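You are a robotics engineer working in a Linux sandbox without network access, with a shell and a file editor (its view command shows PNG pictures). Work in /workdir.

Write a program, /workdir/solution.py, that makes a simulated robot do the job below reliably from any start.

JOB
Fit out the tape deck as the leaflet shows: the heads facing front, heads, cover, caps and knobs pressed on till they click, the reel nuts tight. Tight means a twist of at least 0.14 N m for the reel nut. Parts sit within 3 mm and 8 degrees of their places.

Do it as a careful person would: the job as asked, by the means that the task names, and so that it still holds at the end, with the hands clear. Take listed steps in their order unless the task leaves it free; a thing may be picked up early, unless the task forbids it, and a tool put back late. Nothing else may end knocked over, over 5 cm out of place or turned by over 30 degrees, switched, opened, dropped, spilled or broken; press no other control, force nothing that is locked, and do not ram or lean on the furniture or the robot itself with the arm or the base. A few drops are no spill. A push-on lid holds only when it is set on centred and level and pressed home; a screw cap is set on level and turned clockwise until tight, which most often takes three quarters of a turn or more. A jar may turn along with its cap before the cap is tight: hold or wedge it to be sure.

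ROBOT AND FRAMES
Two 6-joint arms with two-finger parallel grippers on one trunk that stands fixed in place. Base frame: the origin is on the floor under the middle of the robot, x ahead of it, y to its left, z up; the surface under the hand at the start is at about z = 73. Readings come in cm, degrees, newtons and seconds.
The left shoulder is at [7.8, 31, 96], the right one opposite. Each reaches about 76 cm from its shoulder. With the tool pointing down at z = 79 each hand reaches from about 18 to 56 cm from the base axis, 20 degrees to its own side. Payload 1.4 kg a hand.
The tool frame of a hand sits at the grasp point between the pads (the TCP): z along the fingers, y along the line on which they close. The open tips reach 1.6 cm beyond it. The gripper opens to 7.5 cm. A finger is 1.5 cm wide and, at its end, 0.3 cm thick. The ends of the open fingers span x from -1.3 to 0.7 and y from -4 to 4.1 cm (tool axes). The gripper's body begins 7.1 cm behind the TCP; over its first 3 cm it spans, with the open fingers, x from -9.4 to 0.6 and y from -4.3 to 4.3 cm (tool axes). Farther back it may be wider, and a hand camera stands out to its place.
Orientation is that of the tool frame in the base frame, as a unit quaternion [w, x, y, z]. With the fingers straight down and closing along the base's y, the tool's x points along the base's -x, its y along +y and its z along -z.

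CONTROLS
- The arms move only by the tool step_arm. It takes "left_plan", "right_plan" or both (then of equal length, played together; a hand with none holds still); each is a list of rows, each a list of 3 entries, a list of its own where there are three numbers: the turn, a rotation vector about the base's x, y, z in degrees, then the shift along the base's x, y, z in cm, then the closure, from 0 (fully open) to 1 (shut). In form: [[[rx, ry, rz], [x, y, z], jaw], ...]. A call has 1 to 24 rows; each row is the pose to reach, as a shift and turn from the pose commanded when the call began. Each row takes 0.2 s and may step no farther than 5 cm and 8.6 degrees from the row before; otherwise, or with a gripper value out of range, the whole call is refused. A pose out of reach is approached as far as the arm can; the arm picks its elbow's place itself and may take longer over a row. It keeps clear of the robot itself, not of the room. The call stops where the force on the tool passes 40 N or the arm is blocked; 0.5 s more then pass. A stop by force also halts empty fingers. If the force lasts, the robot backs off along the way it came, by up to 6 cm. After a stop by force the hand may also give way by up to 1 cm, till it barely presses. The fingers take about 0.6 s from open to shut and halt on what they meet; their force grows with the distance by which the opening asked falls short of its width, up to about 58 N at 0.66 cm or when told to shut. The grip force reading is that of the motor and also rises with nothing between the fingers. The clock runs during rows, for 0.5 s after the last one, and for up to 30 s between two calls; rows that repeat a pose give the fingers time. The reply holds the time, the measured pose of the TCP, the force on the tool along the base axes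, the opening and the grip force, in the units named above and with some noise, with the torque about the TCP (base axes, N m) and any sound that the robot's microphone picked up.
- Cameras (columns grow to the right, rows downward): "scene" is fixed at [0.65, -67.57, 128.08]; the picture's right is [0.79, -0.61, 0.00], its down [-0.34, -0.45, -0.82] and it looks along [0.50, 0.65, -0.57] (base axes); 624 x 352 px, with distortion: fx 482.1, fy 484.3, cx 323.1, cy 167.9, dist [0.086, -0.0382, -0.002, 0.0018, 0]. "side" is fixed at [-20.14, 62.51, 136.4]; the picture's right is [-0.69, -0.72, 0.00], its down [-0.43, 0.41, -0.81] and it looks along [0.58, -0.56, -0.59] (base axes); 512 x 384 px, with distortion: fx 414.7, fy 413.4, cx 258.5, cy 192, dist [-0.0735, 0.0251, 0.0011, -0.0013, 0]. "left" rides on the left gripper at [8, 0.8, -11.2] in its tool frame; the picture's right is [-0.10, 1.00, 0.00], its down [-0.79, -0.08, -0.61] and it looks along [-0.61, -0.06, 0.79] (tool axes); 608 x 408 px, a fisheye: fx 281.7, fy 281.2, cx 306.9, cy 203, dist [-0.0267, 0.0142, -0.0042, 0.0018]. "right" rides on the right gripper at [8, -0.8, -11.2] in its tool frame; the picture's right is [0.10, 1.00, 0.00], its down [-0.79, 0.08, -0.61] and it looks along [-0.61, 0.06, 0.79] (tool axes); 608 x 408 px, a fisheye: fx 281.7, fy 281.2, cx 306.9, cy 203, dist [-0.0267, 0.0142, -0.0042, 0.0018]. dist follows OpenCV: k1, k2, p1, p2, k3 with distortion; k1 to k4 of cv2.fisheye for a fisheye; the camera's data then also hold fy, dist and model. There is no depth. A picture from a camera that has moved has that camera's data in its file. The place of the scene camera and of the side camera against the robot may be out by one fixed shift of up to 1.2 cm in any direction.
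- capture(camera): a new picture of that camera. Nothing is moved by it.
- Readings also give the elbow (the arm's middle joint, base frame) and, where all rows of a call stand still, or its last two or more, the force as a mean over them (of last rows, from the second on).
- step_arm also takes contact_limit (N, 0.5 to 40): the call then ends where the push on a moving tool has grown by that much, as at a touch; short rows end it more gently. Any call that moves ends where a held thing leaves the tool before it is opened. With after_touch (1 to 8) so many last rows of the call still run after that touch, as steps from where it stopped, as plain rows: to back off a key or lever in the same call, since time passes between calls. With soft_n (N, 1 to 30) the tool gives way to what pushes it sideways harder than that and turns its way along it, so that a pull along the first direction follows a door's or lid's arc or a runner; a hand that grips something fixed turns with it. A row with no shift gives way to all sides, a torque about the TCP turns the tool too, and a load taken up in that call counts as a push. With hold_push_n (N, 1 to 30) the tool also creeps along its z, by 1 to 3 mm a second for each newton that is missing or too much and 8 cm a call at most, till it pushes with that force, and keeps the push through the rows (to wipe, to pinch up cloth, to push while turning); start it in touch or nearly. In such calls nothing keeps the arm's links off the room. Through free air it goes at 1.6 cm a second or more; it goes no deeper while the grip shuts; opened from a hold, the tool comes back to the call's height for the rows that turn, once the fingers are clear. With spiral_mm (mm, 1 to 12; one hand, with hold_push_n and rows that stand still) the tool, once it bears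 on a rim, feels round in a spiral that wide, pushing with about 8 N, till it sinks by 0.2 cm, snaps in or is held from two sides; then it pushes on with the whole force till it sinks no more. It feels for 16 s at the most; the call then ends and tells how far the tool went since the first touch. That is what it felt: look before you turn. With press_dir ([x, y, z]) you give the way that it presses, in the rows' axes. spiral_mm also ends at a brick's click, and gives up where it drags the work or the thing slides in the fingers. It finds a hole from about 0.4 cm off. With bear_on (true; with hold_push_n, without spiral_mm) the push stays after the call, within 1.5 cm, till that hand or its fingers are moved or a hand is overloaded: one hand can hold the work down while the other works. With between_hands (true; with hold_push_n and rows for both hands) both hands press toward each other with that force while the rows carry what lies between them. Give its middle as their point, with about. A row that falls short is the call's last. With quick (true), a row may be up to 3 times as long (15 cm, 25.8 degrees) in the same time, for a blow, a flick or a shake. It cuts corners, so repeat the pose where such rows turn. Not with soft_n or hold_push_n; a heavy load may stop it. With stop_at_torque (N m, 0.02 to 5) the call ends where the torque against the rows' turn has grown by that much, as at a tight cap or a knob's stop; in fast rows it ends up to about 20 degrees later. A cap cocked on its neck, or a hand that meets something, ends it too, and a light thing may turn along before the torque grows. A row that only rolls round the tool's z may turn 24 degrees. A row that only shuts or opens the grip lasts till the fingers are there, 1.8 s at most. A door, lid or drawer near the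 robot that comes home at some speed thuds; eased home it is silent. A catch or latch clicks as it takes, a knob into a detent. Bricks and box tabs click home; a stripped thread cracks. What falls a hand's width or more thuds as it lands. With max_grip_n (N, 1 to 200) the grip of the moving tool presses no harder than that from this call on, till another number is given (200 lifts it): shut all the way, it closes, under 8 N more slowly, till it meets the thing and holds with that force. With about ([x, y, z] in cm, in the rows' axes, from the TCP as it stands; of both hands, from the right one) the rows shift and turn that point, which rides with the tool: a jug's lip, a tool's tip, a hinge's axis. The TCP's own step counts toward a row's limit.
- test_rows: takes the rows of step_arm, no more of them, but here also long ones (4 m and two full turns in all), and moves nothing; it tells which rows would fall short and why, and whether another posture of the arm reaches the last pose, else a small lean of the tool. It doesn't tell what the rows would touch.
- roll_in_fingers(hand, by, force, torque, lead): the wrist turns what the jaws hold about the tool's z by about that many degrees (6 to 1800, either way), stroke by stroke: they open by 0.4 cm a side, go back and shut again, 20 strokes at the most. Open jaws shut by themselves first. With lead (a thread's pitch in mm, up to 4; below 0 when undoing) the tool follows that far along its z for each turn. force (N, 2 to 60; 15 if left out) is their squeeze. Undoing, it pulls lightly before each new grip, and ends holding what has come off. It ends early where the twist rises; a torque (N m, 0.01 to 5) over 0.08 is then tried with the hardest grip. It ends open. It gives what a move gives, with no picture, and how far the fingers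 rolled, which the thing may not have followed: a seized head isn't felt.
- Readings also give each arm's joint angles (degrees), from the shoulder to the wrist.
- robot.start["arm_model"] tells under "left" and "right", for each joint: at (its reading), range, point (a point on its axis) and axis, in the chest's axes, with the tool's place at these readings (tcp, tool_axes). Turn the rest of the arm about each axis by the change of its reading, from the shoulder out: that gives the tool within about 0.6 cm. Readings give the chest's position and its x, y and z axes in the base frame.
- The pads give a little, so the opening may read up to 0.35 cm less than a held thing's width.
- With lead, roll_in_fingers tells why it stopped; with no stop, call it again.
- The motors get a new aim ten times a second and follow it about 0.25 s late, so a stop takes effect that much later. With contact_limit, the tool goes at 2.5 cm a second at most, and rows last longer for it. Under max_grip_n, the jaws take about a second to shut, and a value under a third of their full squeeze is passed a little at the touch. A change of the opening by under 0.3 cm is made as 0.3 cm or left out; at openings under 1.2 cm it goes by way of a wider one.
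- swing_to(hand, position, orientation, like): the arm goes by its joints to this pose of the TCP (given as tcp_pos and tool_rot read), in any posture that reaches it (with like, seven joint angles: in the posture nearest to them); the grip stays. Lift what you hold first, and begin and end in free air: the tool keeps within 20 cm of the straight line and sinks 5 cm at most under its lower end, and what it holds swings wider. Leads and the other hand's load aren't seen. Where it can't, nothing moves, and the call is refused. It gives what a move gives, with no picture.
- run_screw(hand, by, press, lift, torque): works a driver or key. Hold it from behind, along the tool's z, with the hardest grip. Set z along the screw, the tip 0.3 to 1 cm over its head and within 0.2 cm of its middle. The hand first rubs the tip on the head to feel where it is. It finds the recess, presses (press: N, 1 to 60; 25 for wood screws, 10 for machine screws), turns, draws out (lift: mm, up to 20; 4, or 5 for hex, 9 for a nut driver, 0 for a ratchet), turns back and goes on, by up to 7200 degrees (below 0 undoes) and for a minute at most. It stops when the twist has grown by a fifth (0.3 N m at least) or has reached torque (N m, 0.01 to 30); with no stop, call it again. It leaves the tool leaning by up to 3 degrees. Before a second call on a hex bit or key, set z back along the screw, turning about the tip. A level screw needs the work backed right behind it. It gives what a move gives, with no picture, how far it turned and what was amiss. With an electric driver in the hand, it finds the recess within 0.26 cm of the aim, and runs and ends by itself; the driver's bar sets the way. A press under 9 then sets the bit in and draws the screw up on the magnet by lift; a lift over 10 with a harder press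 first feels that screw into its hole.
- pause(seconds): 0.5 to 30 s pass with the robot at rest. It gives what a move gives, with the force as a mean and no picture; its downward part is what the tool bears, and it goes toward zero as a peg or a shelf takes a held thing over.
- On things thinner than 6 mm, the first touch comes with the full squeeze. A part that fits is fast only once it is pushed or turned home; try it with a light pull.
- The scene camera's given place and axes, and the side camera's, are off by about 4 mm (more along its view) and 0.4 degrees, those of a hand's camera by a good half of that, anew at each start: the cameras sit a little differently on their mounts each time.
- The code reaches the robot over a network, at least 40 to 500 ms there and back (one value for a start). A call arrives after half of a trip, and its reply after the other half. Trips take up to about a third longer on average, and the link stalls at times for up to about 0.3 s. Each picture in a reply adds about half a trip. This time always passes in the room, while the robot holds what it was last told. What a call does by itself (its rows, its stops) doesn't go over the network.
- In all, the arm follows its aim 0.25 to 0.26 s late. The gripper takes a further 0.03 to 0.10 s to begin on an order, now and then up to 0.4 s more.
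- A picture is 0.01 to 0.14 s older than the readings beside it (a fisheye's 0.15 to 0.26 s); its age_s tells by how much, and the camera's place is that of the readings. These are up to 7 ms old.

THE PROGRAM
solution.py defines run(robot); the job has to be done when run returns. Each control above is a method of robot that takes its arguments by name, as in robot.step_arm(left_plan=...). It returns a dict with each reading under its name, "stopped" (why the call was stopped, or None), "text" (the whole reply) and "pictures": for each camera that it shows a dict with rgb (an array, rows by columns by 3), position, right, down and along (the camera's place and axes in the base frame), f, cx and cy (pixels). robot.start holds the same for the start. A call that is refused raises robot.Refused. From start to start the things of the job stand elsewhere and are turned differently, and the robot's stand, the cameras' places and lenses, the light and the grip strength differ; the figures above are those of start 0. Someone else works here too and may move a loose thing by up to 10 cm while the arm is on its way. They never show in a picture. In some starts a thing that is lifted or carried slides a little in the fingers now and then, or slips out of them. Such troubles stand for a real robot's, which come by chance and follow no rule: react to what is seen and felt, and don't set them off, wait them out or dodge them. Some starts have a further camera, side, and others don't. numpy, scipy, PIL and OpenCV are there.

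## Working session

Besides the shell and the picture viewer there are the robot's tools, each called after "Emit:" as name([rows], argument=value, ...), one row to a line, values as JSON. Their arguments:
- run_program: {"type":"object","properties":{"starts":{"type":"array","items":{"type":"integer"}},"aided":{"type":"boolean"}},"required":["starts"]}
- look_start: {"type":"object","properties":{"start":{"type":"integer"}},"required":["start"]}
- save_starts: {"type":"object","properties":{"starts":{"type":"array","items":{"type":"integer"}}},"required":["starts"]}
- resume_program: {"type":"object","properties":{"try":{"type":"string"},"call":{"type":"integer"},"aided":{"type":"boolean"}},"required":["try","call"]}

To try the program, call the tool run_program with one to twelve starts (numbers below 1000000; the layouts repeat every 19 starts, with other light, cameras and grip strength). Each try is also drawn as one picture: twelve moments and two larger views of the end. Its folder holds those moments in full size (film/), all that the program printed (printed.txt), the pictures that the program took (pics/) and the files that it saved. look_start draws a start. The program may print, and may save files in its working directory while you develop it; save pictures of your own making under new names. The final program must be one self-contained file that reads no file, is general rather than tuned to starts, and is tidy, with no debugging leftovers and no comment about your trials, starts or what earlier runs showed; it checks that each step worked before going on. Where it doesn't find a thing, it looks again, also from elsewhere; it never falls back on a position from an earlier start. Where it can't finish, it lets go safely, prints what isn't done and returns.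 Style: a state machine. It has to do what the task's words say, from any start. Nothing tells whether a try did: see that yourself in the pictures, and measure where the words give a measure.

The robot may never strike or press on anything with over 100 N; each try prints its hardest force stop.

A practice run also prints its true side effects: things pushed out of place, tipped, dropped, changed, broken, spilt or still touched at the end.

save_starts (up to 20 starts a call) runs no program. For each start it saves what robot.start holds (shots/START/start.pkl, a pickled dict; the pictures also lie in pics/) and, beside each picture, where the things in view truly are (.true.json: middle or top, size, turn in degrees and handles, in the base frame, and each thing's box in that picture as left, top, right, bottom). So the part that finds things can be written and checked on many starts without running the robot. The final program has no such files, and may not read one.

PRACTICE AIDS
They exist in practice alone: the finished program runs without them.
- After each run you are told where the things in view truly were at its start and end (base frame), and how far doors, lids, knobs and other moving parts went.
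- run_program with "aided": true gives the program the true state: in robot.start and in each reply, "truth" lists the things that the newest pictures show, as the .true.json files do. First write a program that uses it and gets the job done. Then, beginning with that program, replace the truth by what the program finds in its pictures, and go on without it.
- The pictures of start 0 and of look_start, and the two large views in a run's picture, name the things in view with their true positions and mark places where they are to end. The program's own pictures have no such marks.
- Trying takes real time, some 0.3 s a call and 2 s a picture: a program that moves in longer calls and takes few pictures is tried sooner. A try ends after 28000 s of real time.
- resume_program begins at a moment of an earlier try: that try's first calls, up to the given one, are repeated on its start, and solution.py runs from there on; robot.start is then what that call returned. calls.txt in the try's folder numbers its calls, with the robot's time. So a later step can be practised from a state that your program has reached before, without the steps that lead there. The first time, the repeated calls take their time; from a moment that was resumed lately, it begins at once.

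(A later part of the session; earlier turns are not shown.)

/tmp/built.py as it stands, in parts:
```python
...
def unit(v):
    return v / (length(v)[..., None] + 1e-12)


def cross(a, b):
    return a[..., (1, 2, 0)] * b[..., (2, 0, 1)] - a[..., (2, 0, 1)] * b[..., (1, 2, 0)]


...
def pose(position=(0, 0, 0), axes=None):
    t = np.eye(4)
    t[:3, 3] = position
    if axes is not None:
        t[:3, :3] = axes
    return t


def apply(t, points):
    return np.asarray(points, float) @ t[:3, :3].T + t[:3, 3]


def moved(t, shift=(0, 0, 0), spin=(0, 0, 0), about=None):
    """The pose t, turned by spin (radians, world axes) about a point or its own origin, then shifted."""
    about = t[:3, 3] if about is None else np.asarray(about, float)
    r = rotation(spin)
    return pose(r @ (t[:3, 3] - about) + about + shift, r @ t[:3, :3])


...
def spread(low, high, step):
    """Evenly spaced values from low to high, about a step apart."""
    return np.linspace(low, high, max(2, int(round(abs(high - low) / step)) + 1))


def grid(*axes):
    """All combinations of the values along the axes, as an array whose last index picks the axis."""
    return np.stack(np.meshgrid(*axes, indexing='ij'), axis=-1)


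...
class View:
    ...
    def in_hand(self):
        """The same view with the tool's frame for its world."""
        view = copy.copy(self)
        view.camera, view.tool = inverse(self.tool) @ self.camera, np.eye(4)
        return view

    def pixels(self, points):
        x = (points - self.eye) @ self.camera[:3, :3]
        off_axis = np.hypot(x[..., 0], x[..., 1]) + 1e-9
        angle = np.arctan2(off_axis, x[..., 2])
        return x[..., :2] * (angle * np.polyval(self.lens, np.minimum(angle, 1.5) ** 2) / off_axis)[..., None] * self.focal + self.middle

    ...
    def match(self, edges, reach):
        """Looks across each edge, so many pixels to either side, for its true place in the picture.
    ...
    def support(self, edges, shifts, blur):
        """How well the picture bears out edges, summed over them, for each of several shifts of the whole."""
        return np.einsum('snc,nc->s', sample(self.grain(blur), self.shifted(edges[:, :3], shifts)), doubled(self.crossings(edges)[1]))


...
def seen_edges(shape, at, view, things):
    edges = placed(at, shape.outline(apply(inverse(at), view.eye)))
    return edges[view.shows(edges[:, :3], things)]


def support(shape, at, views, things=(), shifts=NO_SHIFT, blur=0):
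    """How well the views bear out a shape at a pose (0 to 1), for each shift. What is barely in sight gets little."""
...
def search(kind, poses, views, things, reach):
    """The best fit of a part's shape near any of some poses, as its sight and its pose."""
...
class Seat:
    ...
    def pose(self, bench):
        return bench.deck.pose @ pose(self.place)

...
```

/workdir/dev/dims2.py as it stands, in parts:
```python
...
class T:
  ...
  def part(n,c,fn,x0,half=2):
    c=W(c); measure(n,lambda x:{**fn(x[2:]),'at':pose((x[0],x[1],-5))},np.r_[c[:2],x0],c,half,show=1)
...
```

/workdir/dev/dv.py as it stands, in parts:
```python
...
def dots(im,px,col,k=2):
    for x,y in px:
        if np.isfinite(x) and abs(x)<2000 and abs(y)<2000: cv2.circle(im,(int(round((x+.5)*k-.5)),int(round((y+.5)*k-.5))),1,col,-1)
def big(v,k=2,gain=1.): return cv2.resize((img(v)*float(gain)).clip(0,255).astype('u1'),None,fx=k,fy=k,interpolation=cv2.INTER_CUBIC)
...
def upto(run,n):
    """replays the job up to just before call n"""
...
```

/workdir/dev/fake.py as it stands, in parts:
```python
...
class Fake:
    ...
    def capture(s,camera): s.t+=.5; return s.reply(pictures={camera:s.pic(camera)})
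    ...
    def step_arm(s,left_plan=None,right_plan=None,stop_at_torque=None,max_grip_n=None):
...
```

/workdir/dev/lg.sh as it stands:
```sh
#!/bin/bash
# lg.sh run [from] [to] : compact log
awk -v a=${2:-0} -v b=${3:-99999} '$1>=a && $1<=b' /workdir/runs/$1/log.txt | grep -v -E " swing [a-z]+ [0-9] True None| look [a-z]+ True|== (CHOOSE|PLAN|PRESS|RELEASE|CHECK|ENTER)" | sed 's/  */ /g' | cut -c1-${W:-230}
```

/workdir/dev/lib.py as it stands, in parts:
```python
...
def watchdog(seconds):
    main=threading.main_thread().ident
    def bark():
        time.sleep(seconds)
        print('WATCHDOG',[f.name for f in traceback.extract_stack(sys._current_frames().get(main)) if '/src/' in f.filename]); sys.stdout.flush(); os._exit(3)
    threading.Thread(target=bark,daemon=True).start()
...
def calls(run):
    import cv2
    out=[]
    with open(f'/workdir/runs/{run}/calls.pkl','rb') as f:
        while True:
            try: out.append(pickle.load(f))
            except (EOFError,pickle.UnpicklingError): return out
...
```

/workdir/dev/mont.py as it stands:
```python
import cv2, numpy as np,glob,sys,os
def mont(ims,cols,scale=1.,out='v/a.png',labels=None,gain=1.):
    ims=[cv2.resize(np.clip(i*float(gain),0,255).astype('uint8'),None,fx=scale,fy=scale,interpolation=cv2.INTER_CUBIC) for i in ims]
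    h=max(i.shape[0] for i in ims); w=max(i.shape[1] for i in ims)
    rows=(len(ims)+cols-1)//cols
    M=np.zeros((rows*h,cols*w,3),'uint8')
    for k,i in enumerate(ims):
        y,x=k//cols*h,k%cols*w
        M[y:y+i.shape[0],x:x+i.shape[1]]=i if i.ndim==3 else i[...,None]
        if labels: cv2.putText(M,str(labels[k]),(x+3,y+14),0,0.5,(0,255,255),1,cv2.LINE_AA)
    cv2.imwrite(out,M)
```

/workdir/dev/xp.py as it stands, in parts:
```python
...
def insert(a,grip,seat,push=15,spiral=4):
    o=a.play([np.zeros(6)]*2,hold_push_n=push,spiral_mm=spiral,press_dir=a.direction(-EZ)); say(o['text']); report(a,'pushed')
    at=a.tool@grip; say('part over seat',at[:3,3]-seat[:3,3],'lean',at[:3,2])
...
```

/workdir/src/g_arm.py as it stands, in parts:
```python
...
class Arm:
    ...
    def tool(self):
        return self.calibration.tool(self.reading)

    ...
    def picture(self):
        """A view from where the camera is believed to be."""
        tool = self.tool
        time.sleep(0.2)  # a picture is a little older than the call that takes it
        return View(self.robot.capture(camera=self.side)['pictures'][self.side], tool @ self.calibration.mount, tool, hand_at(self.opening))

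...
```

View /workdir/v/a.png

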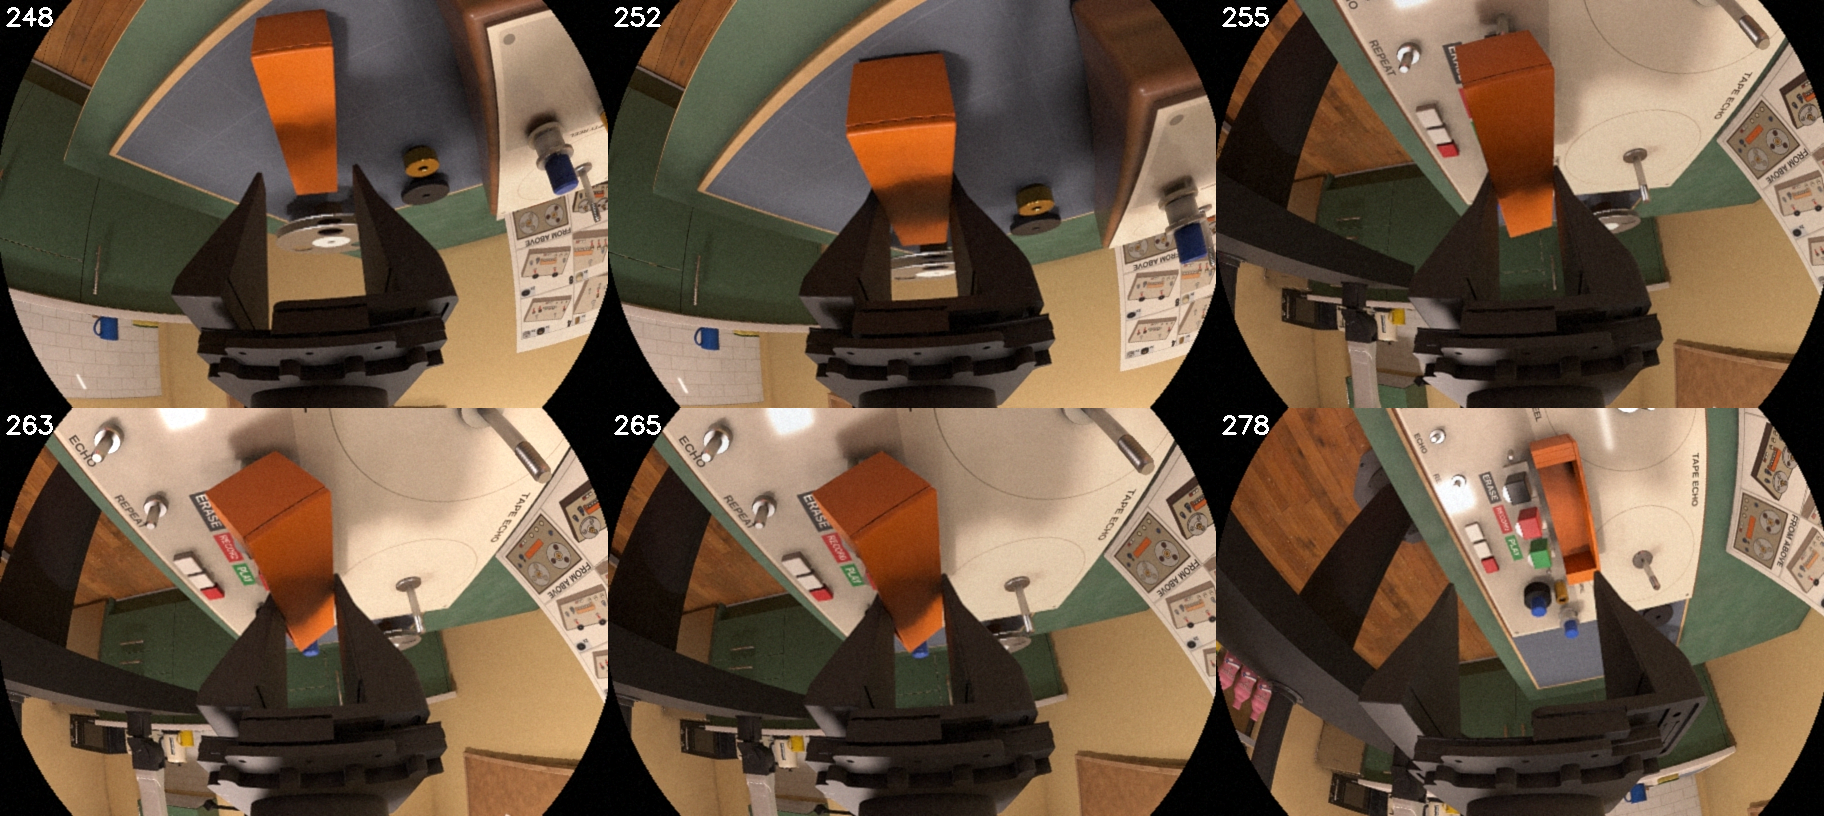

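```bash
cd /workdir/dev; cat > /tmp/t.py <<'E'
import sys; sys.path.insert(0,'/workdir/dev')
from dv import *
I=[]
job=upto('020_start2029',255); arm=job.arm; v=arm.picture(); own=v.in_hand()
g=job.grip; sh=job.part.shape
down=unit(-v.tool[2,:3]*(1,0,1)); ahead=cross(EY,down); R=[]
for pitch in range(-24,25,2):
  for roll in (-20,-10,0,10,20):
    at=moved(g,spin=pitch*DEGREE*EY,about=apply(g,sh.centre)); at=moved(at,spin=roll*DEGREE*ahead,about=apply(g,sh.centre))
    for d in spread(0,2.4,.2):
      for a in (-1,-.5,0,.5,1):
        b=pose(d*down+a*ahead)@at
        S=grid(spread(-.25,.25,.1),spread(-.1,.1,.1),(-.15,0,.15)).reshape(-1,3)@(ahead,down,EY)
        s=support(sh,b,[own],(),S,.7); R.append((s.max(),pitch,roll,d,a,S[np.argmax(s)],pose(S[np.argmax(s)])@b))
R.sort(key=lambda r:-r[0])
for r in R[:8]: print(*map(runner.fmt,r[:6]))
for at in (g,R[0][6]):
    E=seen_edges(sh,at,own,()); im=big(v,3); dots(im,own.pixels(E[:,:3]),(0,255,0),3); I.append(im[0:280*3,200*3:400*3])
cv2.imwrite('/workdir/v/a.png',np.hstack(I))
E
python /tmp/t.py; cd ..; grep -h " grip " runs/020*/log.txt | python3 -c "
import sys,re
for l in sys.stdin:
    v=[float(x) for x in re.search(r'\[(.*?)\]',l).group(1).split()]
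    if abs(v[2])>.2 or abs(float(l.split(']')[1].split()[0]))>4: print(l.strip()[:90])"
```

```text
0.47 -4 -10 1.20 0 [.09 .15 .06]
0.46 -4 -10 1.00 0 [.27 .15 -.04]
0.46 -4 -10 1.20 -0.50 [.27 .15 -.04]
0.46 -6 -10 1.20 0 [.27 .15 -.04]
0.46 -4 -10 1.40 0 [.08 .15 -.16]
0.46 -4 -10 1.40 -0.50 [.22 .15 -.13]
0.46 -6 -10 1.00 0 [.27 .15 -.04]
0.46 -6 -10 1.40 -0.50 [.27 .15 -.04]
217    grip [-.07 -.00 -.20] 7.04 [.41]
312    grip [-.00 -.00 .34] 0.17 [.52]
322    grip [.02 -.01 .27] 0.47 [.53]
388    grip [.06 -.00 -.38] 0.58 [.58]
320    grip [-.20 .00 -.21] -0.28 [.48]
453    grip [.01 .01 .33] -0.00 [.59]
40    grip [-.00 -.00 .34] 0.06 [-.01]
353    grip [-.53 .00 -.21] -41.93 [.30]
402    grip [-.01 .00 1.00] 0.03 [.12]
171    grip [.57 .00 -.59] 41.94 [.46]
326    grip [-.00 -.01 .34] -0.46 [.58]
360    grip [.15 -.00 -.40] 6.86 [.51]
457    grip [.02 .00 -.40] -0.40 [.45]
460    grip [.01 -.00 .66] 0.65 [.65]
483    grip [.00 -.02 .25] 0.00 [.45]
517    grip [.00 -.00 .36] 0.00 [.53]
103    grip [.00 .01 .21] -0.02 [.63]
255    grip [.01 .00 .36] 0.05 [.11]
74    grip [.01 -.01 .45] -0.20 [.60]
464    grip [.00 -.00 .37] -0.00 [.39]
483    grip [.01 -.00 .30] 0.00 [.42]
510    grip [-.00 -.00 .55] -0.00 [.60]
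522    grip [.01 .00 .80] 0.00 [.54]
309    grip [-.42 .00 -.09] -35.21 [.43]
522    grip [.00 -.00 .21] -0.00 [.36]
```

View /workdir/v/a.png

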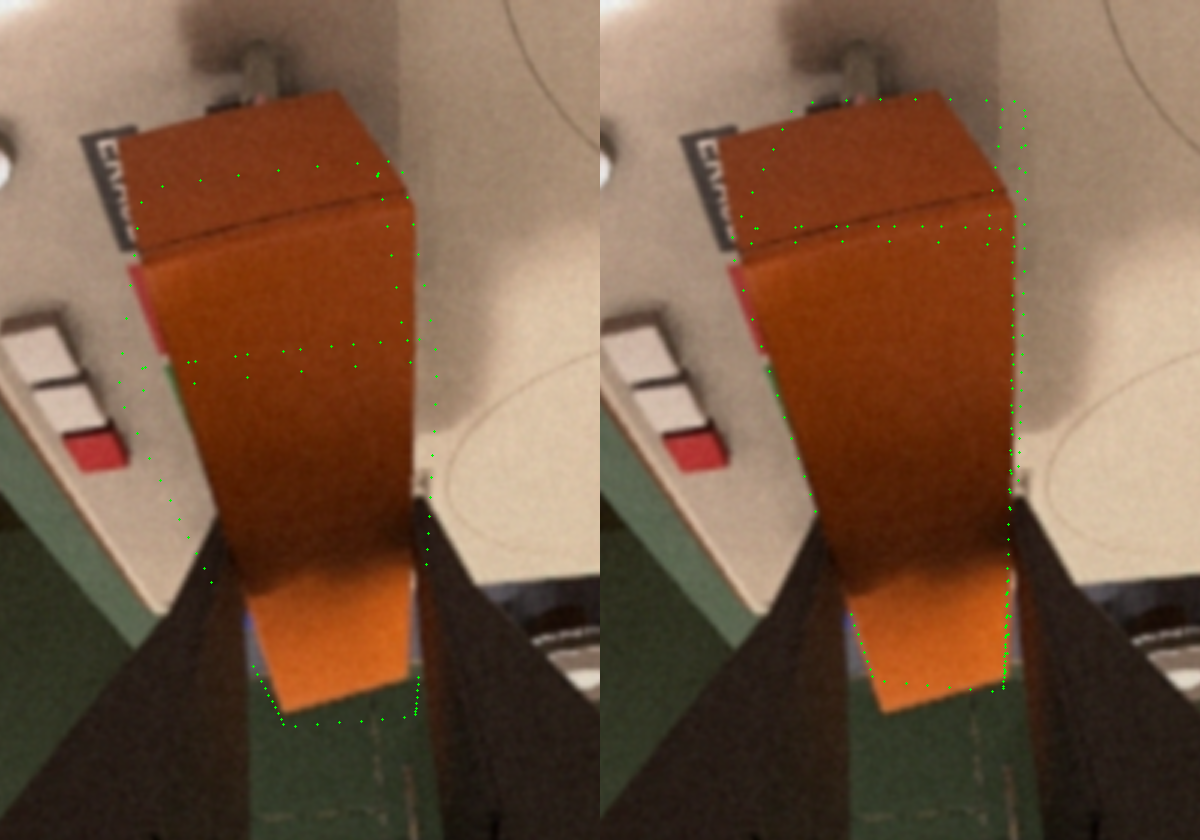

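```bash
cd /workdir; cat > dev/att.py <<'E'
import sys,glob,re,collections
for d in sorted(glob.glob(f'/workdir/runs/{sys.argv[1]}_*')):
    out=collections.OrderedDict()
    for l in open(d+'/log.txt'):
        m=re.match(r'\s*\d+ == (\w+) (.*) t ',l)
        if m and m[1] in('ENTER','PICK','PUSH_HOME','DRAG','TIGHTEN'): out.setdefault(m[2],[]).append(m[1][0] if m[1]!='PUSH_HOME' else 'H')
    short=lambda n:n.replace('cap of the ','c').replace(' roller','').replace('left ','l').replace('right ','r').replace(' head','').replace('reel ','').replace(' ','')[:7]
    print(d[-4:],' '.join(f"{short(k)}:{''.join(v)}" for k,v in out.items() if ''.join(v) not in('PE','PETT','PET','DPE','PETTT')))
E
python dev/att.py 020; W=150 dev/lg.sh 020_start2021 95 160
```

```text
2014 record:PPE cpinch:PEE headcov:PPPEE knob1:PEE fullree:PEE
2016 erase:PPE headcov:PPEE rtable:PPEE lnut:PEPETT
2019 record:PEEE lguide:PEPPE emptyre:PEE
2021 record:PPE play:PEEEEEE pinch:PEE lguide:PPPE clguide:PEE knob3:PPE rnut:PEETT
2022 play:PPPE rguide:PEE cpinch:PEE clguide:PEHHH crguide:PEEE knob1:PEE knob2:PEPEE
2023 erase:PPPE play:PEE capstan:PEPE lguide:PEE headcov:PEHH knob1:PEE knob3:PEE fullree:PEE
2025 play:PPE erase:PEEE lguide:PEE headcov:PPE knob2:PEE
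2026 play:PPE headcov:PPE knob2:PEE fullree:PPPPEPPPPPP
2029 headcov:PPEEP
2030 erase:PPE record:PEEE play:PEE rguide:PPE knob1:PEEE rtable:DPEE rnut:PPETT
2031 record:PPEEE play:PEE capstan:PEE lguide:PEEE headcov:PPE knob3:PEE emptyre:PEEE rnut:PEETT
2032 play:PPE record:PEE pinch:PPE clguide:PPE crguide:PEPE headcov:PPE knob2:PEEEE
 97 start [.50 .50 1.2]
 98 swept 1 0.80 [-.47 .07 .00] 0.53 [3.7 5.5 3.9] None
 99 swept 0 0.80 [.05 -.05 .00] 0.49 [5.8 5.1 1.9] None
 100 righted [-.08 .07 .20] [.50 .07 .55] [-5.7 -6.1 8.5] 
 101 press 14 [-.04 -.00 -.38] [.17 .25 .35] [-2.8 -5.0 12.7] snap None
 105 height [.00 -.00 .01] [-.33 -1.1 .00] 0.87
 105 plan play head 5.30 ((left 1.96 h91 t40 c0.1 [-34. -11.] h90 t40 c0.5 ))
 105 == PICK play head t 211.30
 107 track [.03 .03 .00] [.00 .00 -.94] 1.06
 109 down [-.06 .07 -.03] [.19 -.54 2.7] None
 110 shut 1.90 1.96 [-.14 .15 -.00]
 111 grip [-.12 -.00 -.01] 0.51 [.57]
 114 grip [.01 -.00 .02] 0.13 [.49]
 114 dip 0.28 (-1 -1) [7.5 -3.5 .00]
 117 start [.56 .38 1.3]
 118 swept 1 0.80 [-.43 .07 .00] 0.53 [4.2 5.7 3.2] None
 119 swept 0 0.80 [-.04 -.04 .00] 0.54 [6.0 6.1 2.8] None
 120 righted [-.31 -.05 .33] [.45 1.1 .39] [-7.4 -7.1 11.0] 
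 121 press 14 [-.36 -.07 .11] [1.2 1.7 .38] [-.13 -5.6 20.9] None
 122 press 22 [-.68 -.18 -.57] [.70 3.0 .15] [-3.2 -9.4 26.2] None
 123 press 30 [-.80 -.26 -1.0] [.84 3.5 .10] [-.61 -8.8 36.7] None
 125 grip [.01 -.00 .00] 0.25 [.60]
 125 dip 0.36 (1 -1) [7.5 3.5 .00]
 128 start [-.42 .42 1.2]
 129 swept 1 0.80 [-.50 .03 .00] 0.54 [4.0 5.5 3.1] None
 130 swept 0 0.80 [.15 .15 .00] 0.43 [-8.6 -4.0 3.3] None
 131 righted [-.22 .16 .33] [1.3 1.6 .25] [4.4 -2.1 12.2] 
 132 press 14 [-.28 .16 .02] [1.1 1.9 .23] [-3.2 -7.8 21.9] None
 133 press 22 [-.52 -.02 -.49] [.99 2.7 .05] [.11 -7.7 27.3] None
 134 press 30 [-.73 -.09 -1.1] [.77 4.1 -.14] [-3.3 -14.6 34.3] None
 136 grip [.00 -.00 -.05] 0.34 [.61]
 136 dip 1.26 (-1 -1) [7.5 -3.5 .00]
 139 start [.55 .53 1.3]
 140 swept 1 0.80 [-.47 -.05 .00] 0.52 [3.5 7.2 2.9] None
 141 swept 0 0.80 [.22 .11 .00] 0.55 [5.8 4.4 3.1] None
 142 righted [-.19 .12 .16] [.69 .69 -.14] [-7.4 -8.3 14.1] 
 143 press 14 [-.27 .09 -.04] [1.0 1.4 -.00] [-4.6 -8.9 22.2] None
 144 press 22 [-.55 -.07 -.77] [.69 2.7 -.23] [-3.5 -7.9 26.3] None
 145 press 30 [-.68 -.13 -1.2] [.72 3.4 -.20] [-6.5 -13.3 34.4] None
 147 grip [.01 -.00 .00] 0.20 [.61]
 147 watcher False
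 147 dip 1.33 (1 -1) [7.5 3.5 .00]
 150 start [-.56 .39 1.0]
 151 swept 1 0.80 [-.62 -.03 .00] 0.44 [5.1 5.8 3.5] None
 152 swept 0 0.80 [-.00 .10 .00] 0.30 [-7.3 -1.8 2.9] None
 153 righted [-.39 .21 .17] [1.4 1.8 -.00] [6.0 1.3 11.6] 
 155 grip [.01 -.00 .00] 0.18 [.59]
 155 dip 2.22 (-1 1) [-7.5 -3.5 .00]
 158 start [.51 -.40 .86]
 159 swept 1 0.80 [-.06 -.14 -.00] -0.26 [2.4 2.5 2.7] None
```

```bash
cd /workdir; cat src/h_finding.py; sed -n 62,112p src/e_scene.py; sed -n 145,203p src/e_scene.py
```

```text
# ---------------------------------------------------------------------------------------------- finding the parts

LEANING = unit(np.array([0.53, 0, -1]))  # what points down of a round part that stands on the mat's edge


def floor_heights(points, deck):
    on_deck = (abs(apply(inverse(deck.pose), points)[..., :2]) < DECK.high[:2]).all(-1)
    return np.where(on_deck, PLATE_Z, np.where((abs(points[..., :2]) < MAT_OUTER).all(-1), 0.0, TABLE_Z))


def balance(view, things):
    """Notes in a view where the mat's rim is in it and what colour the mat has, as mat, table and deck show it."""
    view.mute(np.vstack([MAT_RIM, MAT_EDGE, placed(pose(TABLE_Z * EZ), MAT_EDGE)]))
    points = grid(spread(-48, 48, 2.5), spread(-18, 21, 2.5), (0,)).reshape(-1, 3)
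    points[:, 2] = floor_heights(points, things[0])
    points = points[view.shows(points, things) & (length(points - view.eye) < 45)]
    view.white = np.zeros(3)
    if len(points):
        view.white = np.median(view.tints(points) - [FLOOR_TINTS[z] for z in points[:, 2]], axis=0)


def likeness(tints, colour):
    return np.exp(-0.5 * np.sum(((tints - colour[..., :3]) / colour[..., 3:]) ** 2, axis=-1))


def colour_support(kind, at, views, things, shifts=NO_SHIFT):
    """How well the colours in the views are those of a part at this pose (0 to 1), for each shift."""
    total, count, points = np.zeros(len(shifts)), 3, apply(at, kind.spots[:, :3])
    normals = kind.spot_normals @ at[:3, :3].T
    shade = np.outer(kind.shading * (1 - normals[:, 2].clip(0)), (1, 0, 0))
    for view in views:
        shown = view.shows(points, things) & ~kind.shape.hides(apply(inverse(at), view.eye), kind.spots[:, :3], -0.03)
        if kind.mirrors:
            shown &= (points - view.eye)[:, 2] > 2 * np.sum((points - view.eye) * normals, axis=1) * normals[:, 2]
        if shown.any():
            total += likeness(view.tints_at(view.shifted(points[shown], shifts)) + shade[shown], kind.spots[shown, 3:]).sum(1)
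            count += shown.sum()
    return total / count


def sights(kind, at, views, things, shifts, blur):
    """How surely the views show a part at this pose, by its edges and its colours, for each shift."""
    edges = support(kind.shape, at, views, things, shifts, blur).clip(0)
    return edges + np.sqrt(edges * colour_support(kind, at, views, things, shifts))


def sight(kind, at, views, things):
    return sights(kind, at, views, things, NO_SHIFT, 0)[0]


def resting(shape, underside, place, floor, direction=0.0):
    """The pose of a shape that lies on a floor with its middle over a place."""
    axes = turn(EZ, direction) @ (turn(EX, 180) if underside[2] == 1 else align(underside, -EZ))
    return pose((*(place - axes @ shape.centre)[:2], floor - (shape.skin @ axes[2]).min()), axes)


def likely_poses(kind, place, deck):
    """The poses in which a part may lie about a place, in groups, the likeliest group first."""
    def poses(underside, floor):
        directions = np.arange(0, 360, min(20, 40 / kind.shape.radius)) / (2 if kind.reversible else 1)
        directions = (0,) if kind.round and abs(underside[2]) == 1 else directions
        return [resting(kind.shape, underside, place, floor, d) for d in directions]

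    floors = np.unique(floor_heights(place + circle(0.8, 0, 1)[:, :3], deck))
    if kind.stand:
        yield poses(-EZ, kind.stand_height + kind.shape.low[2])
    for underside in kind.undersides:
        group = [at for floor in floors for at in poses(underside, floor)]
        if kind.round and underside[2] == -1 and abs(max(abs(place[:2]) - MAT_OUTER)) < 2:
            group += [resting(kind.shape, LEANING, place, TABLE_Z, d) for d in range(0, 360, 90)]
        yield group


def search(kind, poses, views, things, reach):
    """The best fit of a part's shape near any of some poses, as its sight and its pose."""
    shifts = grid(*[spread(-reach, reach, max(0.15, reach / 12))] * 2, (0,)).reshape(-1, 3)
    rough = []
    for at in poses:
        scores = sights(kind, at, views[:2], things, shifts, 1.0)
        rough.append((scores.max(), pose(shifts[np.argmax(scores)]) @ at))
    rough = [at for _, at in sorted(rough, key=first, reverse=True)[:2 if len(poses) < 8 else 5]]
    fits = [refine(kind.shape, at, views, freedom_of([0.3 * EX, 0.3 * EY], [8 * EZ]), things) for at in rough]
    return max(((sight(kind, at, views, things), at) for at in fits), key=first)


def best_views(place, radius, views, things):
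    """Up to three views that show the most of a place."""
    points = place + np.vstack([circle(radius, z, radius / 2)[:, :3] for z in (-0.5, 0.3)])
    merits = [(view.shows(points, things).mean() ** 2 / length(place - view.eye), view) for view in views]
    merits = sorted(merits, key=first, reverse=True)[:3]
    return [view for merit, view in merits if merit > max(0.005, 0.53 * merits[0][0])]


def fit_at(kind, place, views, things, ways=9):
    """The part of a kind that fits best about a place, in any of the so many likeliest ways to lie."""
    views = best_views(place, kind.shape.high[0], views, things)
    around = place + circle(kind.shape.radius + 1.5, 0, 1.0)[:, :3]
    near = [t for t in things if any(view.blockers(around, [t]) for view in views)]
    best = 0.0, pose(place)
    for count, poses in zip(range(ways), likely_poses(kind, place, things[0])):
        if not views or best[0] > kind.plain + 0.15:
            break
        score, at = search(kind, poses, views, near, 0.6 + 0.4 * kind.shape.radius if kind.colours else 2.0)
        best = max(best, (score - 0.03 * min(count, 2), at), key=first)
    if best[0] > 0.5:
        at = refine(kind.shape, best[1], views, freedom_of(np.diag([0.3, 0.3, 0.15]), np.diag([5, 5, 5])), near)
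        best = max(best, (sight(kind, at, views, near) - 0.06, at), key=first)
    nearest = min([length(place - view.eye) for view in views], default=0)
    on_table = (apply(best[1], kind.shape.centre)[:2] - WORK_AREA.T).prod(0).max() < 0
    return Thing(kind.name, kind.shape, best[1], kind, best[0] * np.interp(nearest, (35, 45), (1, 0.7)) * on_table)


def overlap(a, b):
    """How deep two things reach into each other."""
    if length(a.centre - b.centre) > a.shape.radius + b.shape.radius:
        return 0.0
    return max(-p.distances(apply(q.pose, np.vstack([q.shape.skin, q.shape.centre]))).min() for p, q in ((a, b), (b, a)))


def shades(thing, place):
    """Whether a place lies in the shade under a reel, where no part is."""
    return thing.kind is REELS and length((place - thing.centre)[:2]) < 6.6 and 1 < (thing.centre - place)[2] < 4.5


def clashes(part, things):
    return any(overlap(part, t) > 0.3 or shades(t, part.centre) for t in things)


def lacking(kind, things):
    return kind.count - sum(t.kind is kind for t in things)


def surest(parts):
    return sorted(parts, key=operator.attrgetter('sight'), reverse=True)


class Survey:
    """Views of the table, laid onto level grids at the heights where parts show their colours."""

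    STEP, HEIGHTS = 0.3, (1.2, 2.4, 4.2)

    def __init__(self, views, things):
        self.views, self.things, self.layers = views, [], []
        places = grid(*[np.arange(*ends, self.STEP) for ends in WORK_AREA], (0,))[:, :, 0]
        self.size, places = places.shape[:2], places.reshape(-1, 3)
        for height in self.HEIGHTS:
            points = places + np.outer(floor_heights(places, things[0]) + height, EZ)
            for view in views:
                cells = np.nonzero(length(points - view.eye) < 42)[0]
                cells = cells[view.shows(points[cells], margin=0.3)]
                self.layers.append((height, view, cells, points[cells], view.tints(points[cells]), length(points[cells] - view.eye) ** -2))
        self.places, self.floors = places, floor_heights(places, things[0])
        for thing in things:
            self.add(thing)

    def add(self, thing):
        """Takes a thing as known: what it covers in the views tells nothing about others."""
        self.things.append(thing)
        for _, view, _, points, _, weights in self.layers:
            near = length(points - thing.centre) < thing.shape.radius + 6
            weights[near] *= ~thing.hides(view.eye, view.eye + (points[near] - view.eye) * (1 if thing.shape is DECK else 1.1), 0.05)

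    def likely_places(self, kind):
        """The places that have most of a kind's colour or, if that is like the mat's, most corners; the best first."""
        size, peaks, places = kind.shape.high[:2].mean() / self.STEP, [], []
        for level in {min(self.HEIGHTS, key=lambda h: abs(z + 0.75 * kind.shape.high[2] - h)) for z in (0, kind.stand_height)}:
            feature, total = np.zeros(len(self.places)), np.full(len(self.places), 2e-4)
            for height, view, cells, points, tints, weights in self.layers:
                if height == level:
                    matches = [likeness(tints, np.ravel(colour)) for colour in kind.colours] or [3 * sample(view.corners, view.pixels(points))]
                    feature[cells] += weights * np.max(matches, axis=0)
                    total[cells] += weights
            inner, outer = (cv2.GaussianBlur((feature / total).reshape(self.size), (0, 0), f * size) for f in (0.6, 1.6))
            blobs = inner - outer
            tops = ((blobs == cv2.dilate(blobs, np.ones((9, 9)))) & (blobs > 0.03)).ravel()
            peaks += zip(blobs.ravel()[tops] / np.where(self.floors[tops] > 0, 2.5, 1), self.places[tops] + np.outer(self.floors[tops] + level, EZ))
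        for _, place in sorted(peaks, key=first, reverse=True):
            taken = any(t.distances(place[None])[0] < 0 or shades(t, place) for t in self.things)
            places += [] if taken or any(length((place - other)[:2]) < 0.7 for other in places) else [place]
        return places

    def find(self, kinds):
        """Looks for parts of kinds that are alike. Those that show plainly are known from now on; it returns the doubtful ones."""
        places = {kind: self.likely_places(kind)[:45 if kind.round or not kind.colours else 10] for kind in kinds if lacking(kind, self.things)}
        fits = [fit_at(kind, place, self.views, self.things, 1) for kind in places for place in places[kind][:kind.count + 5]]

        def go_on(kind, more_places, ways):
            for place in more_places:
                plain = self.plain(fits)
                if lacking(kind, self.things + plain) and all(p.distances(place[None])[0] > 1 for p in plain if p.kind is kind):
                    fits.append(fit_at(kind, place, self.views, self.things, ways))

        for kind, likely in places.items():
            go_on(kind, likely[kind.count + 5:], 1)
            best = [p.centre for p in surest(fits) if p.kind is kind and all(length((p.centre - q)[:2]) > 1 for q in likely[:kind.count + 3])]
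            go_on(kind, likely[:kind.count + 3] + best[:kind.count + 1] + likely[kind.count + 3:16] * (not kind.colours), 9)
        for part in self.plain(fits):
            for thing in filter(None, (part, stand_under(part))):
                self.add(thing)
        return self.apart([p for p in fits if p.sight > 0.45 * p.kind.plain and lacking(p.kind, self.things)])

    def apart(self, fits):
        """Those fits that clash neither with a better one nor with a known thing, the best first."""
        parts = []
        for part in surest(fits):
            parts += [] if clashes(part, self.things + parts) else [part]
        return parts

    def plain(self, fits):
        parts = []
        for part in self.apart([p for p in fits if p.sight > p.kind.plain]):
            parts += [part] if lacking(part.kind, self.things + parts) else []
        return parts


def stand_under(part):
    """The holder or stand on which a part is, if it is on one."""
    kind = part.kind
    if kind.stand and part.pose[2, 2] > 0.95 and abs(part.pose[2, 3] - kind.stand_height) < 0.35:
        at = pose((*part.pose[:2, 3], 0), turn(EZ, heading(part.pose[:3, 0])))
        return Thing('stand', kind.stand, at, HOLDERS if kind.stand is HOLDER else None)
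    return None


def track(part, views, things, reach=1.0):
    """The pose near a part's known one that the views show, and its sight."""
    shape, (*_, upright) = part.shape, abs(part.pose[2, :3])
    shifts = grid(*[spread(-reach, reach, 0.1)] * 2, (0,)).reshape(-1, 3)
    scores = support(shape, part.pose, views, things, shifts, 1.0) - 0.04 * length(shifts)
    spins = [4 * EZ] * int(upright < 0.99 or not part.kind.round) + [3 * EX, 3 * EY] * int(abs(part.pose[2, :3]).max() < 0.995)
    at = refine(shape, pose(shifts[np.argmax(scores)]) @ part.pose, views, freedom_of(np.diag([0.2, 0.2, 0.06]), spins), things)
    return at, sight(part.kind, at, views, things)


def is_gone(part, view, things):
    """Whether a view shows a part's place well, but not the part."""
    others = [t for t in things if t is not part]
    if length(part.centre - view.eye) > 27 or view.shows(apply(part.pose, part.shape.skin[::3]), others, 0.4).mean() < 0.85:
        return False
    return sight(part.kind, part.pose, [view], others) < 0.3 and track(part, [view], others, 0.5)[1] < 0.42 * part.kind.plain


def wall_seen(cover, views, things):
    """How surely some views show a cover's wall on the side where its pose has it; below zero if on the other."""
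    wall, total = grid(spread(-4, 4, 1), (cover.shape.high[1],), (0.7, 1.3)).reshape(-1, 3), 0.0
    for view, side in itertools.product(views, (1, -1)):
        face = apply(cover.pose, wall * (1, side, 1))
        aspect = side * unit(view.eye - face) @ cover.pose[:3, 1]
        shown = view.shows(face, things, 0.3) & (abs(aspect - 0.5) < 0.3) & (length(view.eye - face) < 40)
        total += side * aspect[shown] @ (view.tints(face)[shown, 1] - 0.25).clip(-0.2, 0.2)
    return total


def tape_on(reel, views):
    """How much of the ring of windows in a reel's flange shows the colour of tape."""
    ring = apply(reel.pose, np.vstack([circle(radius, 1.2, 0.3)[:, :3] for radius in (3.8, 4.2, 4.6)]))
    return np.mean(np.concatenate([likeness(view.tints(ring[view.shows(ring)]), np.ravel(TAPE)) for view in views] + [[0]]))
def rings_of(colour, *rings):
    return painted(colour, *[circle(radius, z, 2.0) for radius, z in rings])


def head_spots(colour):
    return np.vstack([painted(colour, grid((-0.6, 0, 0.6), (-0.4, 0.5), (0, 1.96)), grid((-0.98, 0.98), (-0.4, 0.4), (0.4, 1.0, 1.6)),
                              grid((-0.6, 0, 0.6), (0.78,), (0.4, 1.6))),
                      painted(MIRROR, grid((-0.3, 0.3), (-1.15,), (0.5, 1.0, 1.5))),
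                      painted(AMBER, grid((-0.3, 0.3), (-0.2, 0.2), (-0.4,)), grid((-0.6, 0.6), (0,), (-0.2, -0.45)))])


@dataclass(eq=False)
class Kind:
    """A sort of part: its shape, the colours on it, how many there are and the ways in which it can lie."""
    name: str
    shape: Shape
    colours: list  # those that stand out against the mat
    spots: np.ndarray
    count: int
    undersides: tuple  # the directions that may point down, the usual one first
    round: bool = True
    reversible: bool = False
    stand: Shape = None  # what it may be kept on
    stand_height: float = 0.0
    plain: float = 1.0  # the sight that leaves no doubt
    shading: float = 0.0  # by how much its sides are darker than its top
    mirrors: bool = False  # so that it has its colour only where it reflects what is above

    def spot_normals(self):
        return unit(np.array([self.shape.distances(self.spots[:, :3] + step) - self.shape.distances(self.spots[:, :3] - step)
                              for step in 0.1 * np.eye(3)]).T)


ENDS_OR_SIDE = (-EZ, EZ, EX)
HEADS = [Kind(f'{name} head', HEAD, [colour] * (name != 'erase'), head_spots(colour), 1, (-EX, EX, EY, EZ, -EY),
              round=False, stand=HOLDER, stand_height=1.0, plain=0.95, shading=0.55)
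         for name, colour in (('erase', GREY_BLACK), ('record', RED), ('play', GREEN))]
SLEEVES = Kind('capstan sleeve', SLEEVE, [BRASS], rings_of(BRASS, (0.5, 0), (0.66, 0.6), (0.66, 1.6), (0.5, 2.2)), 1, (-EZ, EX), reversible=True)
PINCH_ROLLERS = Kind('pinch roller', PINCH_ROLLER, [RUBBER, BRASS], np.vstack([rings_of(RUBBER, (1.1, 0.1), (1.49, 0.8), (1.1, 1.6)),
                                                              rings_of(BRASS, (0.5, 0.1), (0.5, 1.6))]), 1, (-EZ, EX), reversible=True)
GUIDE_ROLLERS = Kind('guide roller', GUIDE_ROLLER, [CHROME], np.vstack([rings_of(CHROME, (0.8, 0), (0.87, 0.6), (0.87, 1.0), (0.8, 1.6)),
                                                              rings_of(SHADE, (0.1, 0), (0.1, 1.6))[::2]]), 2, (-EZ, EX), reversible=True, mirrors=True)
CAPS = Kind('cap', CAP, [BLUE], np.vstack([rings_of(BLUE, (0.55, 0), (0.78, 0.8), (0.55, 1.53), (0.1, 1.53)), rings_of(SHADE, (0.1, 0))]), 3, ENDS_OR_SIDE)
KNOBS = Kind('knob', KNOB, [CREAM], np.vstack([rings_of(CREAM, (0.75, 0), (1.09, 0.8), (0.75, 1.64), (0.1, 1.64)), rings_of(SHADE, (0.1, 0))]), 3, ENDS_OR_SIDE)
COVERS = Kind('cover', COVER, [ORANGE], painted(ORANGE, grid(spread(-6, 6, 2), (-1, 1), (3.0, 3.29)), grid(spread(-6, 6, 2), (1.3, 1.59), (1.5,)),
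                                      grid((-6, 6), (-1.59,), (0.7, 1.5, 2.3))), 1, (-EZ, EZ, EY, -EY), round=False)
REEL_TABLES = Kind('reel table', REEL_TABLE, [BLACK], rings_of(BLACK, (0.9, 0), (2.2, 1.0), (1.2, 1.6), (2.2, 1.6)), 2, (-EZ, EZ, unit(np.array([1, 0, -1.5]))))
REELS = Kind('reel', REEL, [SILVER], rings_of(SILVER, (2.6, 0), (5.8, 0), (2.6, 1.2), (5.8, 1.2)), 2, (-EZ,), reversible=True, stand=STAND, stand_height=3.2)
NUTS = Kind('reel nut', NUT, [AMBER], rings_of(AMBER, (0.75, 0), (1.47, 1.1), (1.0, 1.7)), 2, ENDS_OR_SIDE)
HOLDERS = Kind('holder', HOLDER, [WOOD], painted(WOOD, grid((-0.95, 0, 0.95), (-0.55, 0.55), (1.0,)), grid((-0.6, 0.6), (-0.8, 0.8), (0.5,))), 3, (-EZ,), round=False)
    lines = [segment((4.928 * k, -14, 0), (4.928 * k, 14, 0), 1.5) for k in range(-8, 9)]
    lines += [segment((-42, 4.812 * k, 0), (42, 4.812 * k, 0), 1.5) for k in range(-2, 3)]
    return (marked(rectangle(-x, x, -y, y, 0, 0.7), (-0.8, -0.2, 0.3)),
            marked(rectangle(-outer_x, outer_x, -outer_y, outer_y, 0, 0.7), (1, -0.5, 0)),
            marked(np.vstack(lines), bright, thin=True))


def deck_marks():
    (x, y), bright = PLATE, np.ones(3) / 3
    marks = [marked(rectangle(-x, x, -y, y, 0, 0.55), bright), marked(segment((-16, -3, 0), (16, -3, 0), 1), bright)]
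    marks += [marked(circle(6.58, 0, 0.8, *p), -bright, thin=True) for p in SPINDLES]
    marks += [marked(circle(1.19, 0.15, 0.6, *p), -bright) for p in SPINDLES]
    for (x, y), ink in zip(SLOTS, (-bright, (0, -0.6, -0.4), (-1, 0, 0))):
        marks.append(marked(rectangle(x - 1.51, x + 1.51, -8.41, -7.38, 0, 0.35), ink))
        marks.append(marked(rectangle(x - 0.63, x + 0.63, y - 0.23, y + 0.23, 0.8, 0.35), -bright))
    return np.vstack(marks)


MAT_RIM, MAT_EDGE, MAT_LINES = mat_marks()
DECK_MARKS = deck_marks()


# ---------------------------------------------------------------------------------------------- the hand

FULL_OPENING = 7.5
TIP = np.array([0.1, 0.0, 1.5])  # between the ends of the fingers, in the tool's frame
# A finger's cross-sections: z, the far end of its x range, and its inner and outer face beyond the opening's edge
FINGER = [(1.55, -0.45, 0.0, 0.3), (-1.2, -2.9, 0.08, 0.8), (-5.1, -6.4, 0.25, 2.45), (-7.1, -9.4, 0.25, 2.5)]
FINGER_NEAR = 0.7
FINGER_EDGES = [((-1.19, -0.02, 0.7), (-4.14, 0.16, -2.6)), ((0.68, 2.44, -5.1), (0.66, 1.13, -1.9)),
                ((0.68, 0.74, -0.9), (0.7, 0.39, 1.0)), ((0.6, 0.06, 1.42), (0.6, 0.24, 1.42))]


def ridges(solid, step):
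    """Points along all lines between a solid's corners, which include its edges."""
    return np.vstack([segment(a, b, step)[:, :3] for a, b in itertools.combinations(solid.corners, 2)])


def hand_at(opening, camera=False):
    """The fingers and the gripper's body in the tool's frame, if wanted with the motor and the camera on its stalk."""
    return hand_body(round(opening * 20) / 20, camera)


@functools.cache
def hand_body(opening, camera):
    def section(side, z, far, inner, outer):
        return grid((far, FINGER_NEAR), side * (opening / 2 + np.array([inner, outer])), (z,))

    solids = [Solid([section(side, *a), section(side, *b)]) for a, b in zip(FINGER, FINGER[1:]) for side in (-1, 1)]
    skin = np.vstack([ridges(s, 2.0) for s in solids])
    solids.append(block(-9.4, 0.7, -4.3, 4.3, -10.1, -6.3))
    if camera:
        solids += [drum(3.2, -20, -10.1, -4.4), block(-2, 7.5, -1.3, 1.3, -13.4, -11.9), block(7.4, 10.2, -2.0, 2.0, -13.7, -11.4)]
    return Body(solids, skin)


def finger_edges(opening):
    return np.vstack([segment(*(np.array(ends) + EY * opening / 2) * (1, side, 1), 0.15)
                      for ends in FINGER_EDGES for side in (-1, 1)])
```

```bash
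cd /workdir; sed -n 500,504p runs/020_start2019/calls.txt | cut -c1-200; cat > solution.py <<'E'
import sys; sys.path.insert(0,'/workdir/dev')
import lib,numpy as np,time
def run(robot):
    lib.watchdog(600)
    c=lib.calls('020_start2019')
    print(robot.start['left_tcp_pos'],robot.start['time'])
    robot.capture(camera='left')
    r=robot.step_arm(**c[502][1]); print(r['left_tcp_pos'],r['left_joint angles'],r['left_ft_force'],r['left_gripper_width'],r['left_wrist_torque'],r.get('heard'))
    time.sleep(.3)
    robot.capture(camera='left'); robot.capture(camera='scene'); robot.capture(camera='right')
E
```

```text
500 759.3 s step_arm
501 760.2 s step_arm
502 765.2 s step_arm
503 770.1 s step_arm
504 776.6 s step_arm
```

Emit:
resume_program(try="020_start2019", call=501)

```text
start 2019: the program ran to its end; ended at 767 s after 5 calls; force stops 0; side effects: transport nut0 is still touched; picture: runs/021_start2019/film.png
truly, at the start (base frame, cm): tape deck middle [54.4, -2.3, 78.7], turned -90.0 degrees; reel table middle [64.4, 21.2, 74.7], turned -90.0 degrees; full tape reel middle [62.4, 33.2, 77.7], turned -90.0 degrees; reel table middle [64.7, -28.2, 74.7], turned 72.0 degrees; empty tape reel middle [62.4, -37.8, 77.7], turned -90.0 degrees; guide roller middle [37.3, 14.0, 73.8], turned 27.0 degrees; guide roller middle [37.7, -23.7, 73.8], turned -14.0 degrees; pinch roller middle [38.1, -37.0, 74.4], turned -103.0 degrees; capstan sleeve middle [55.5, -34.1, 75.0], turned -51.0 degrees; reel nut middle [56.9, 20.5, 74.7], turned -90.0 degrees; reel nut middle [56.9, -25.1, 74.7], turned -90.0 degrees; roller cap middle [49.9, 25.7, 74.7], turned -90.0 degrees; roller cap middle [42.1, -23.5, 74.7], turned -33.0 degrees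; roller cap middle [43.7, -30.3, 74.7], turned -90.0 degrees; control knob middle [49.9, 31.5, 74.7], turned -90.0 degrees; control knob middle [49.9, 37.3, 74.7], turned -90.0 degrees
truly, at the end (base frame, cm): tape deck middle [54.4, -2.3, 78.7], turned -90.0 degrees; reel table middle [59.4, 6.2, 80.0], turned -120.0 degrees; full tape reel middle [59.4, 6.3, 81.4], turned -146.0 degrees; reel table middle [59.4, -10.7, 80.0], turned 107.0 degrees; empty tape reel middle [59.4, -10.8, 81.4], turned -54.0 degrees; guide roller middle [49.9, 11.7, 80.1], turned -173.0 degrees; guide roller middle [49.9, -16.5, 80.1], turned 1.0 degrees; pinch roller middle [47.2, -11.7, 80.1], turned 30.0 degrees; capstan sleeve middle [49.8, -11.7, 80.4], turned -21.0 degrees; reel nut middle [59.4, 6.2, 83.6], turned 134.0 degrees; reel nut middle [56.9, -25.1, 74.7], turned -90.0 degrees; roller cap middle [49.9, 11.7, 81.7], turned -105.0 degrees; roller cap middle [47.2, -11.7, 81.7], turned -18.0 degrees; roller cap middle [49.9, -16.5, 81.7], turned -75.0 degrees; control knob middle [44.2, 2.7, 80.2], turned -105.0 degrees; control knob middle [44.2, 7.2, 80.2], turned -138.0 degrees
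[58.77, 5.28, 85.35] 760.2
[60.33, 6.25, 87.5] [13.5, 65.1, 0.0, 38.4, 51.5, 38.8, -65.7] [-4.8, 0.6, 6.5] 2.9 [0.13, -0.02, 0.09] None
```

```bash
cd /workdir; ls runs/021_start2019/pics | head; python - <<'E'
import cv2,glob,numpy as np
F=sorted(glob.glob('/workdir/runs/021_start2019/pics/*.png')); print(F)
L=[cv2.imread(f) for f in F if 'left' in f][-2:]; S=[cv2.imread(f) for f in F if 'scene' in f][-1]
c=lambda im:cv2.resize(im[120:300,200:420],None,fx=3,fy=3,interpolation=cv2.INTER_CUBIC)
top=np.hstack([c(i) for i in L]); S=cv2.resize(S,(1320,745))
cv2.imwrite('/workdir/v/a.png',np.vstack([top,S]))
E
```

```text
554_left.json
554_left.png
557_left.json
557_left.png
558_scene.json
558_scene.png
559_right.json
559_right.png
['/workdir/runs/021_start2019/pics/554_left.png', '/workdir/runs/021_start2019/pics/557_left.png', '/workdir/runs/021_start2019/pics/558_scene.png', '/workdir/runs/021_start2019/pics/559_right.png']
```

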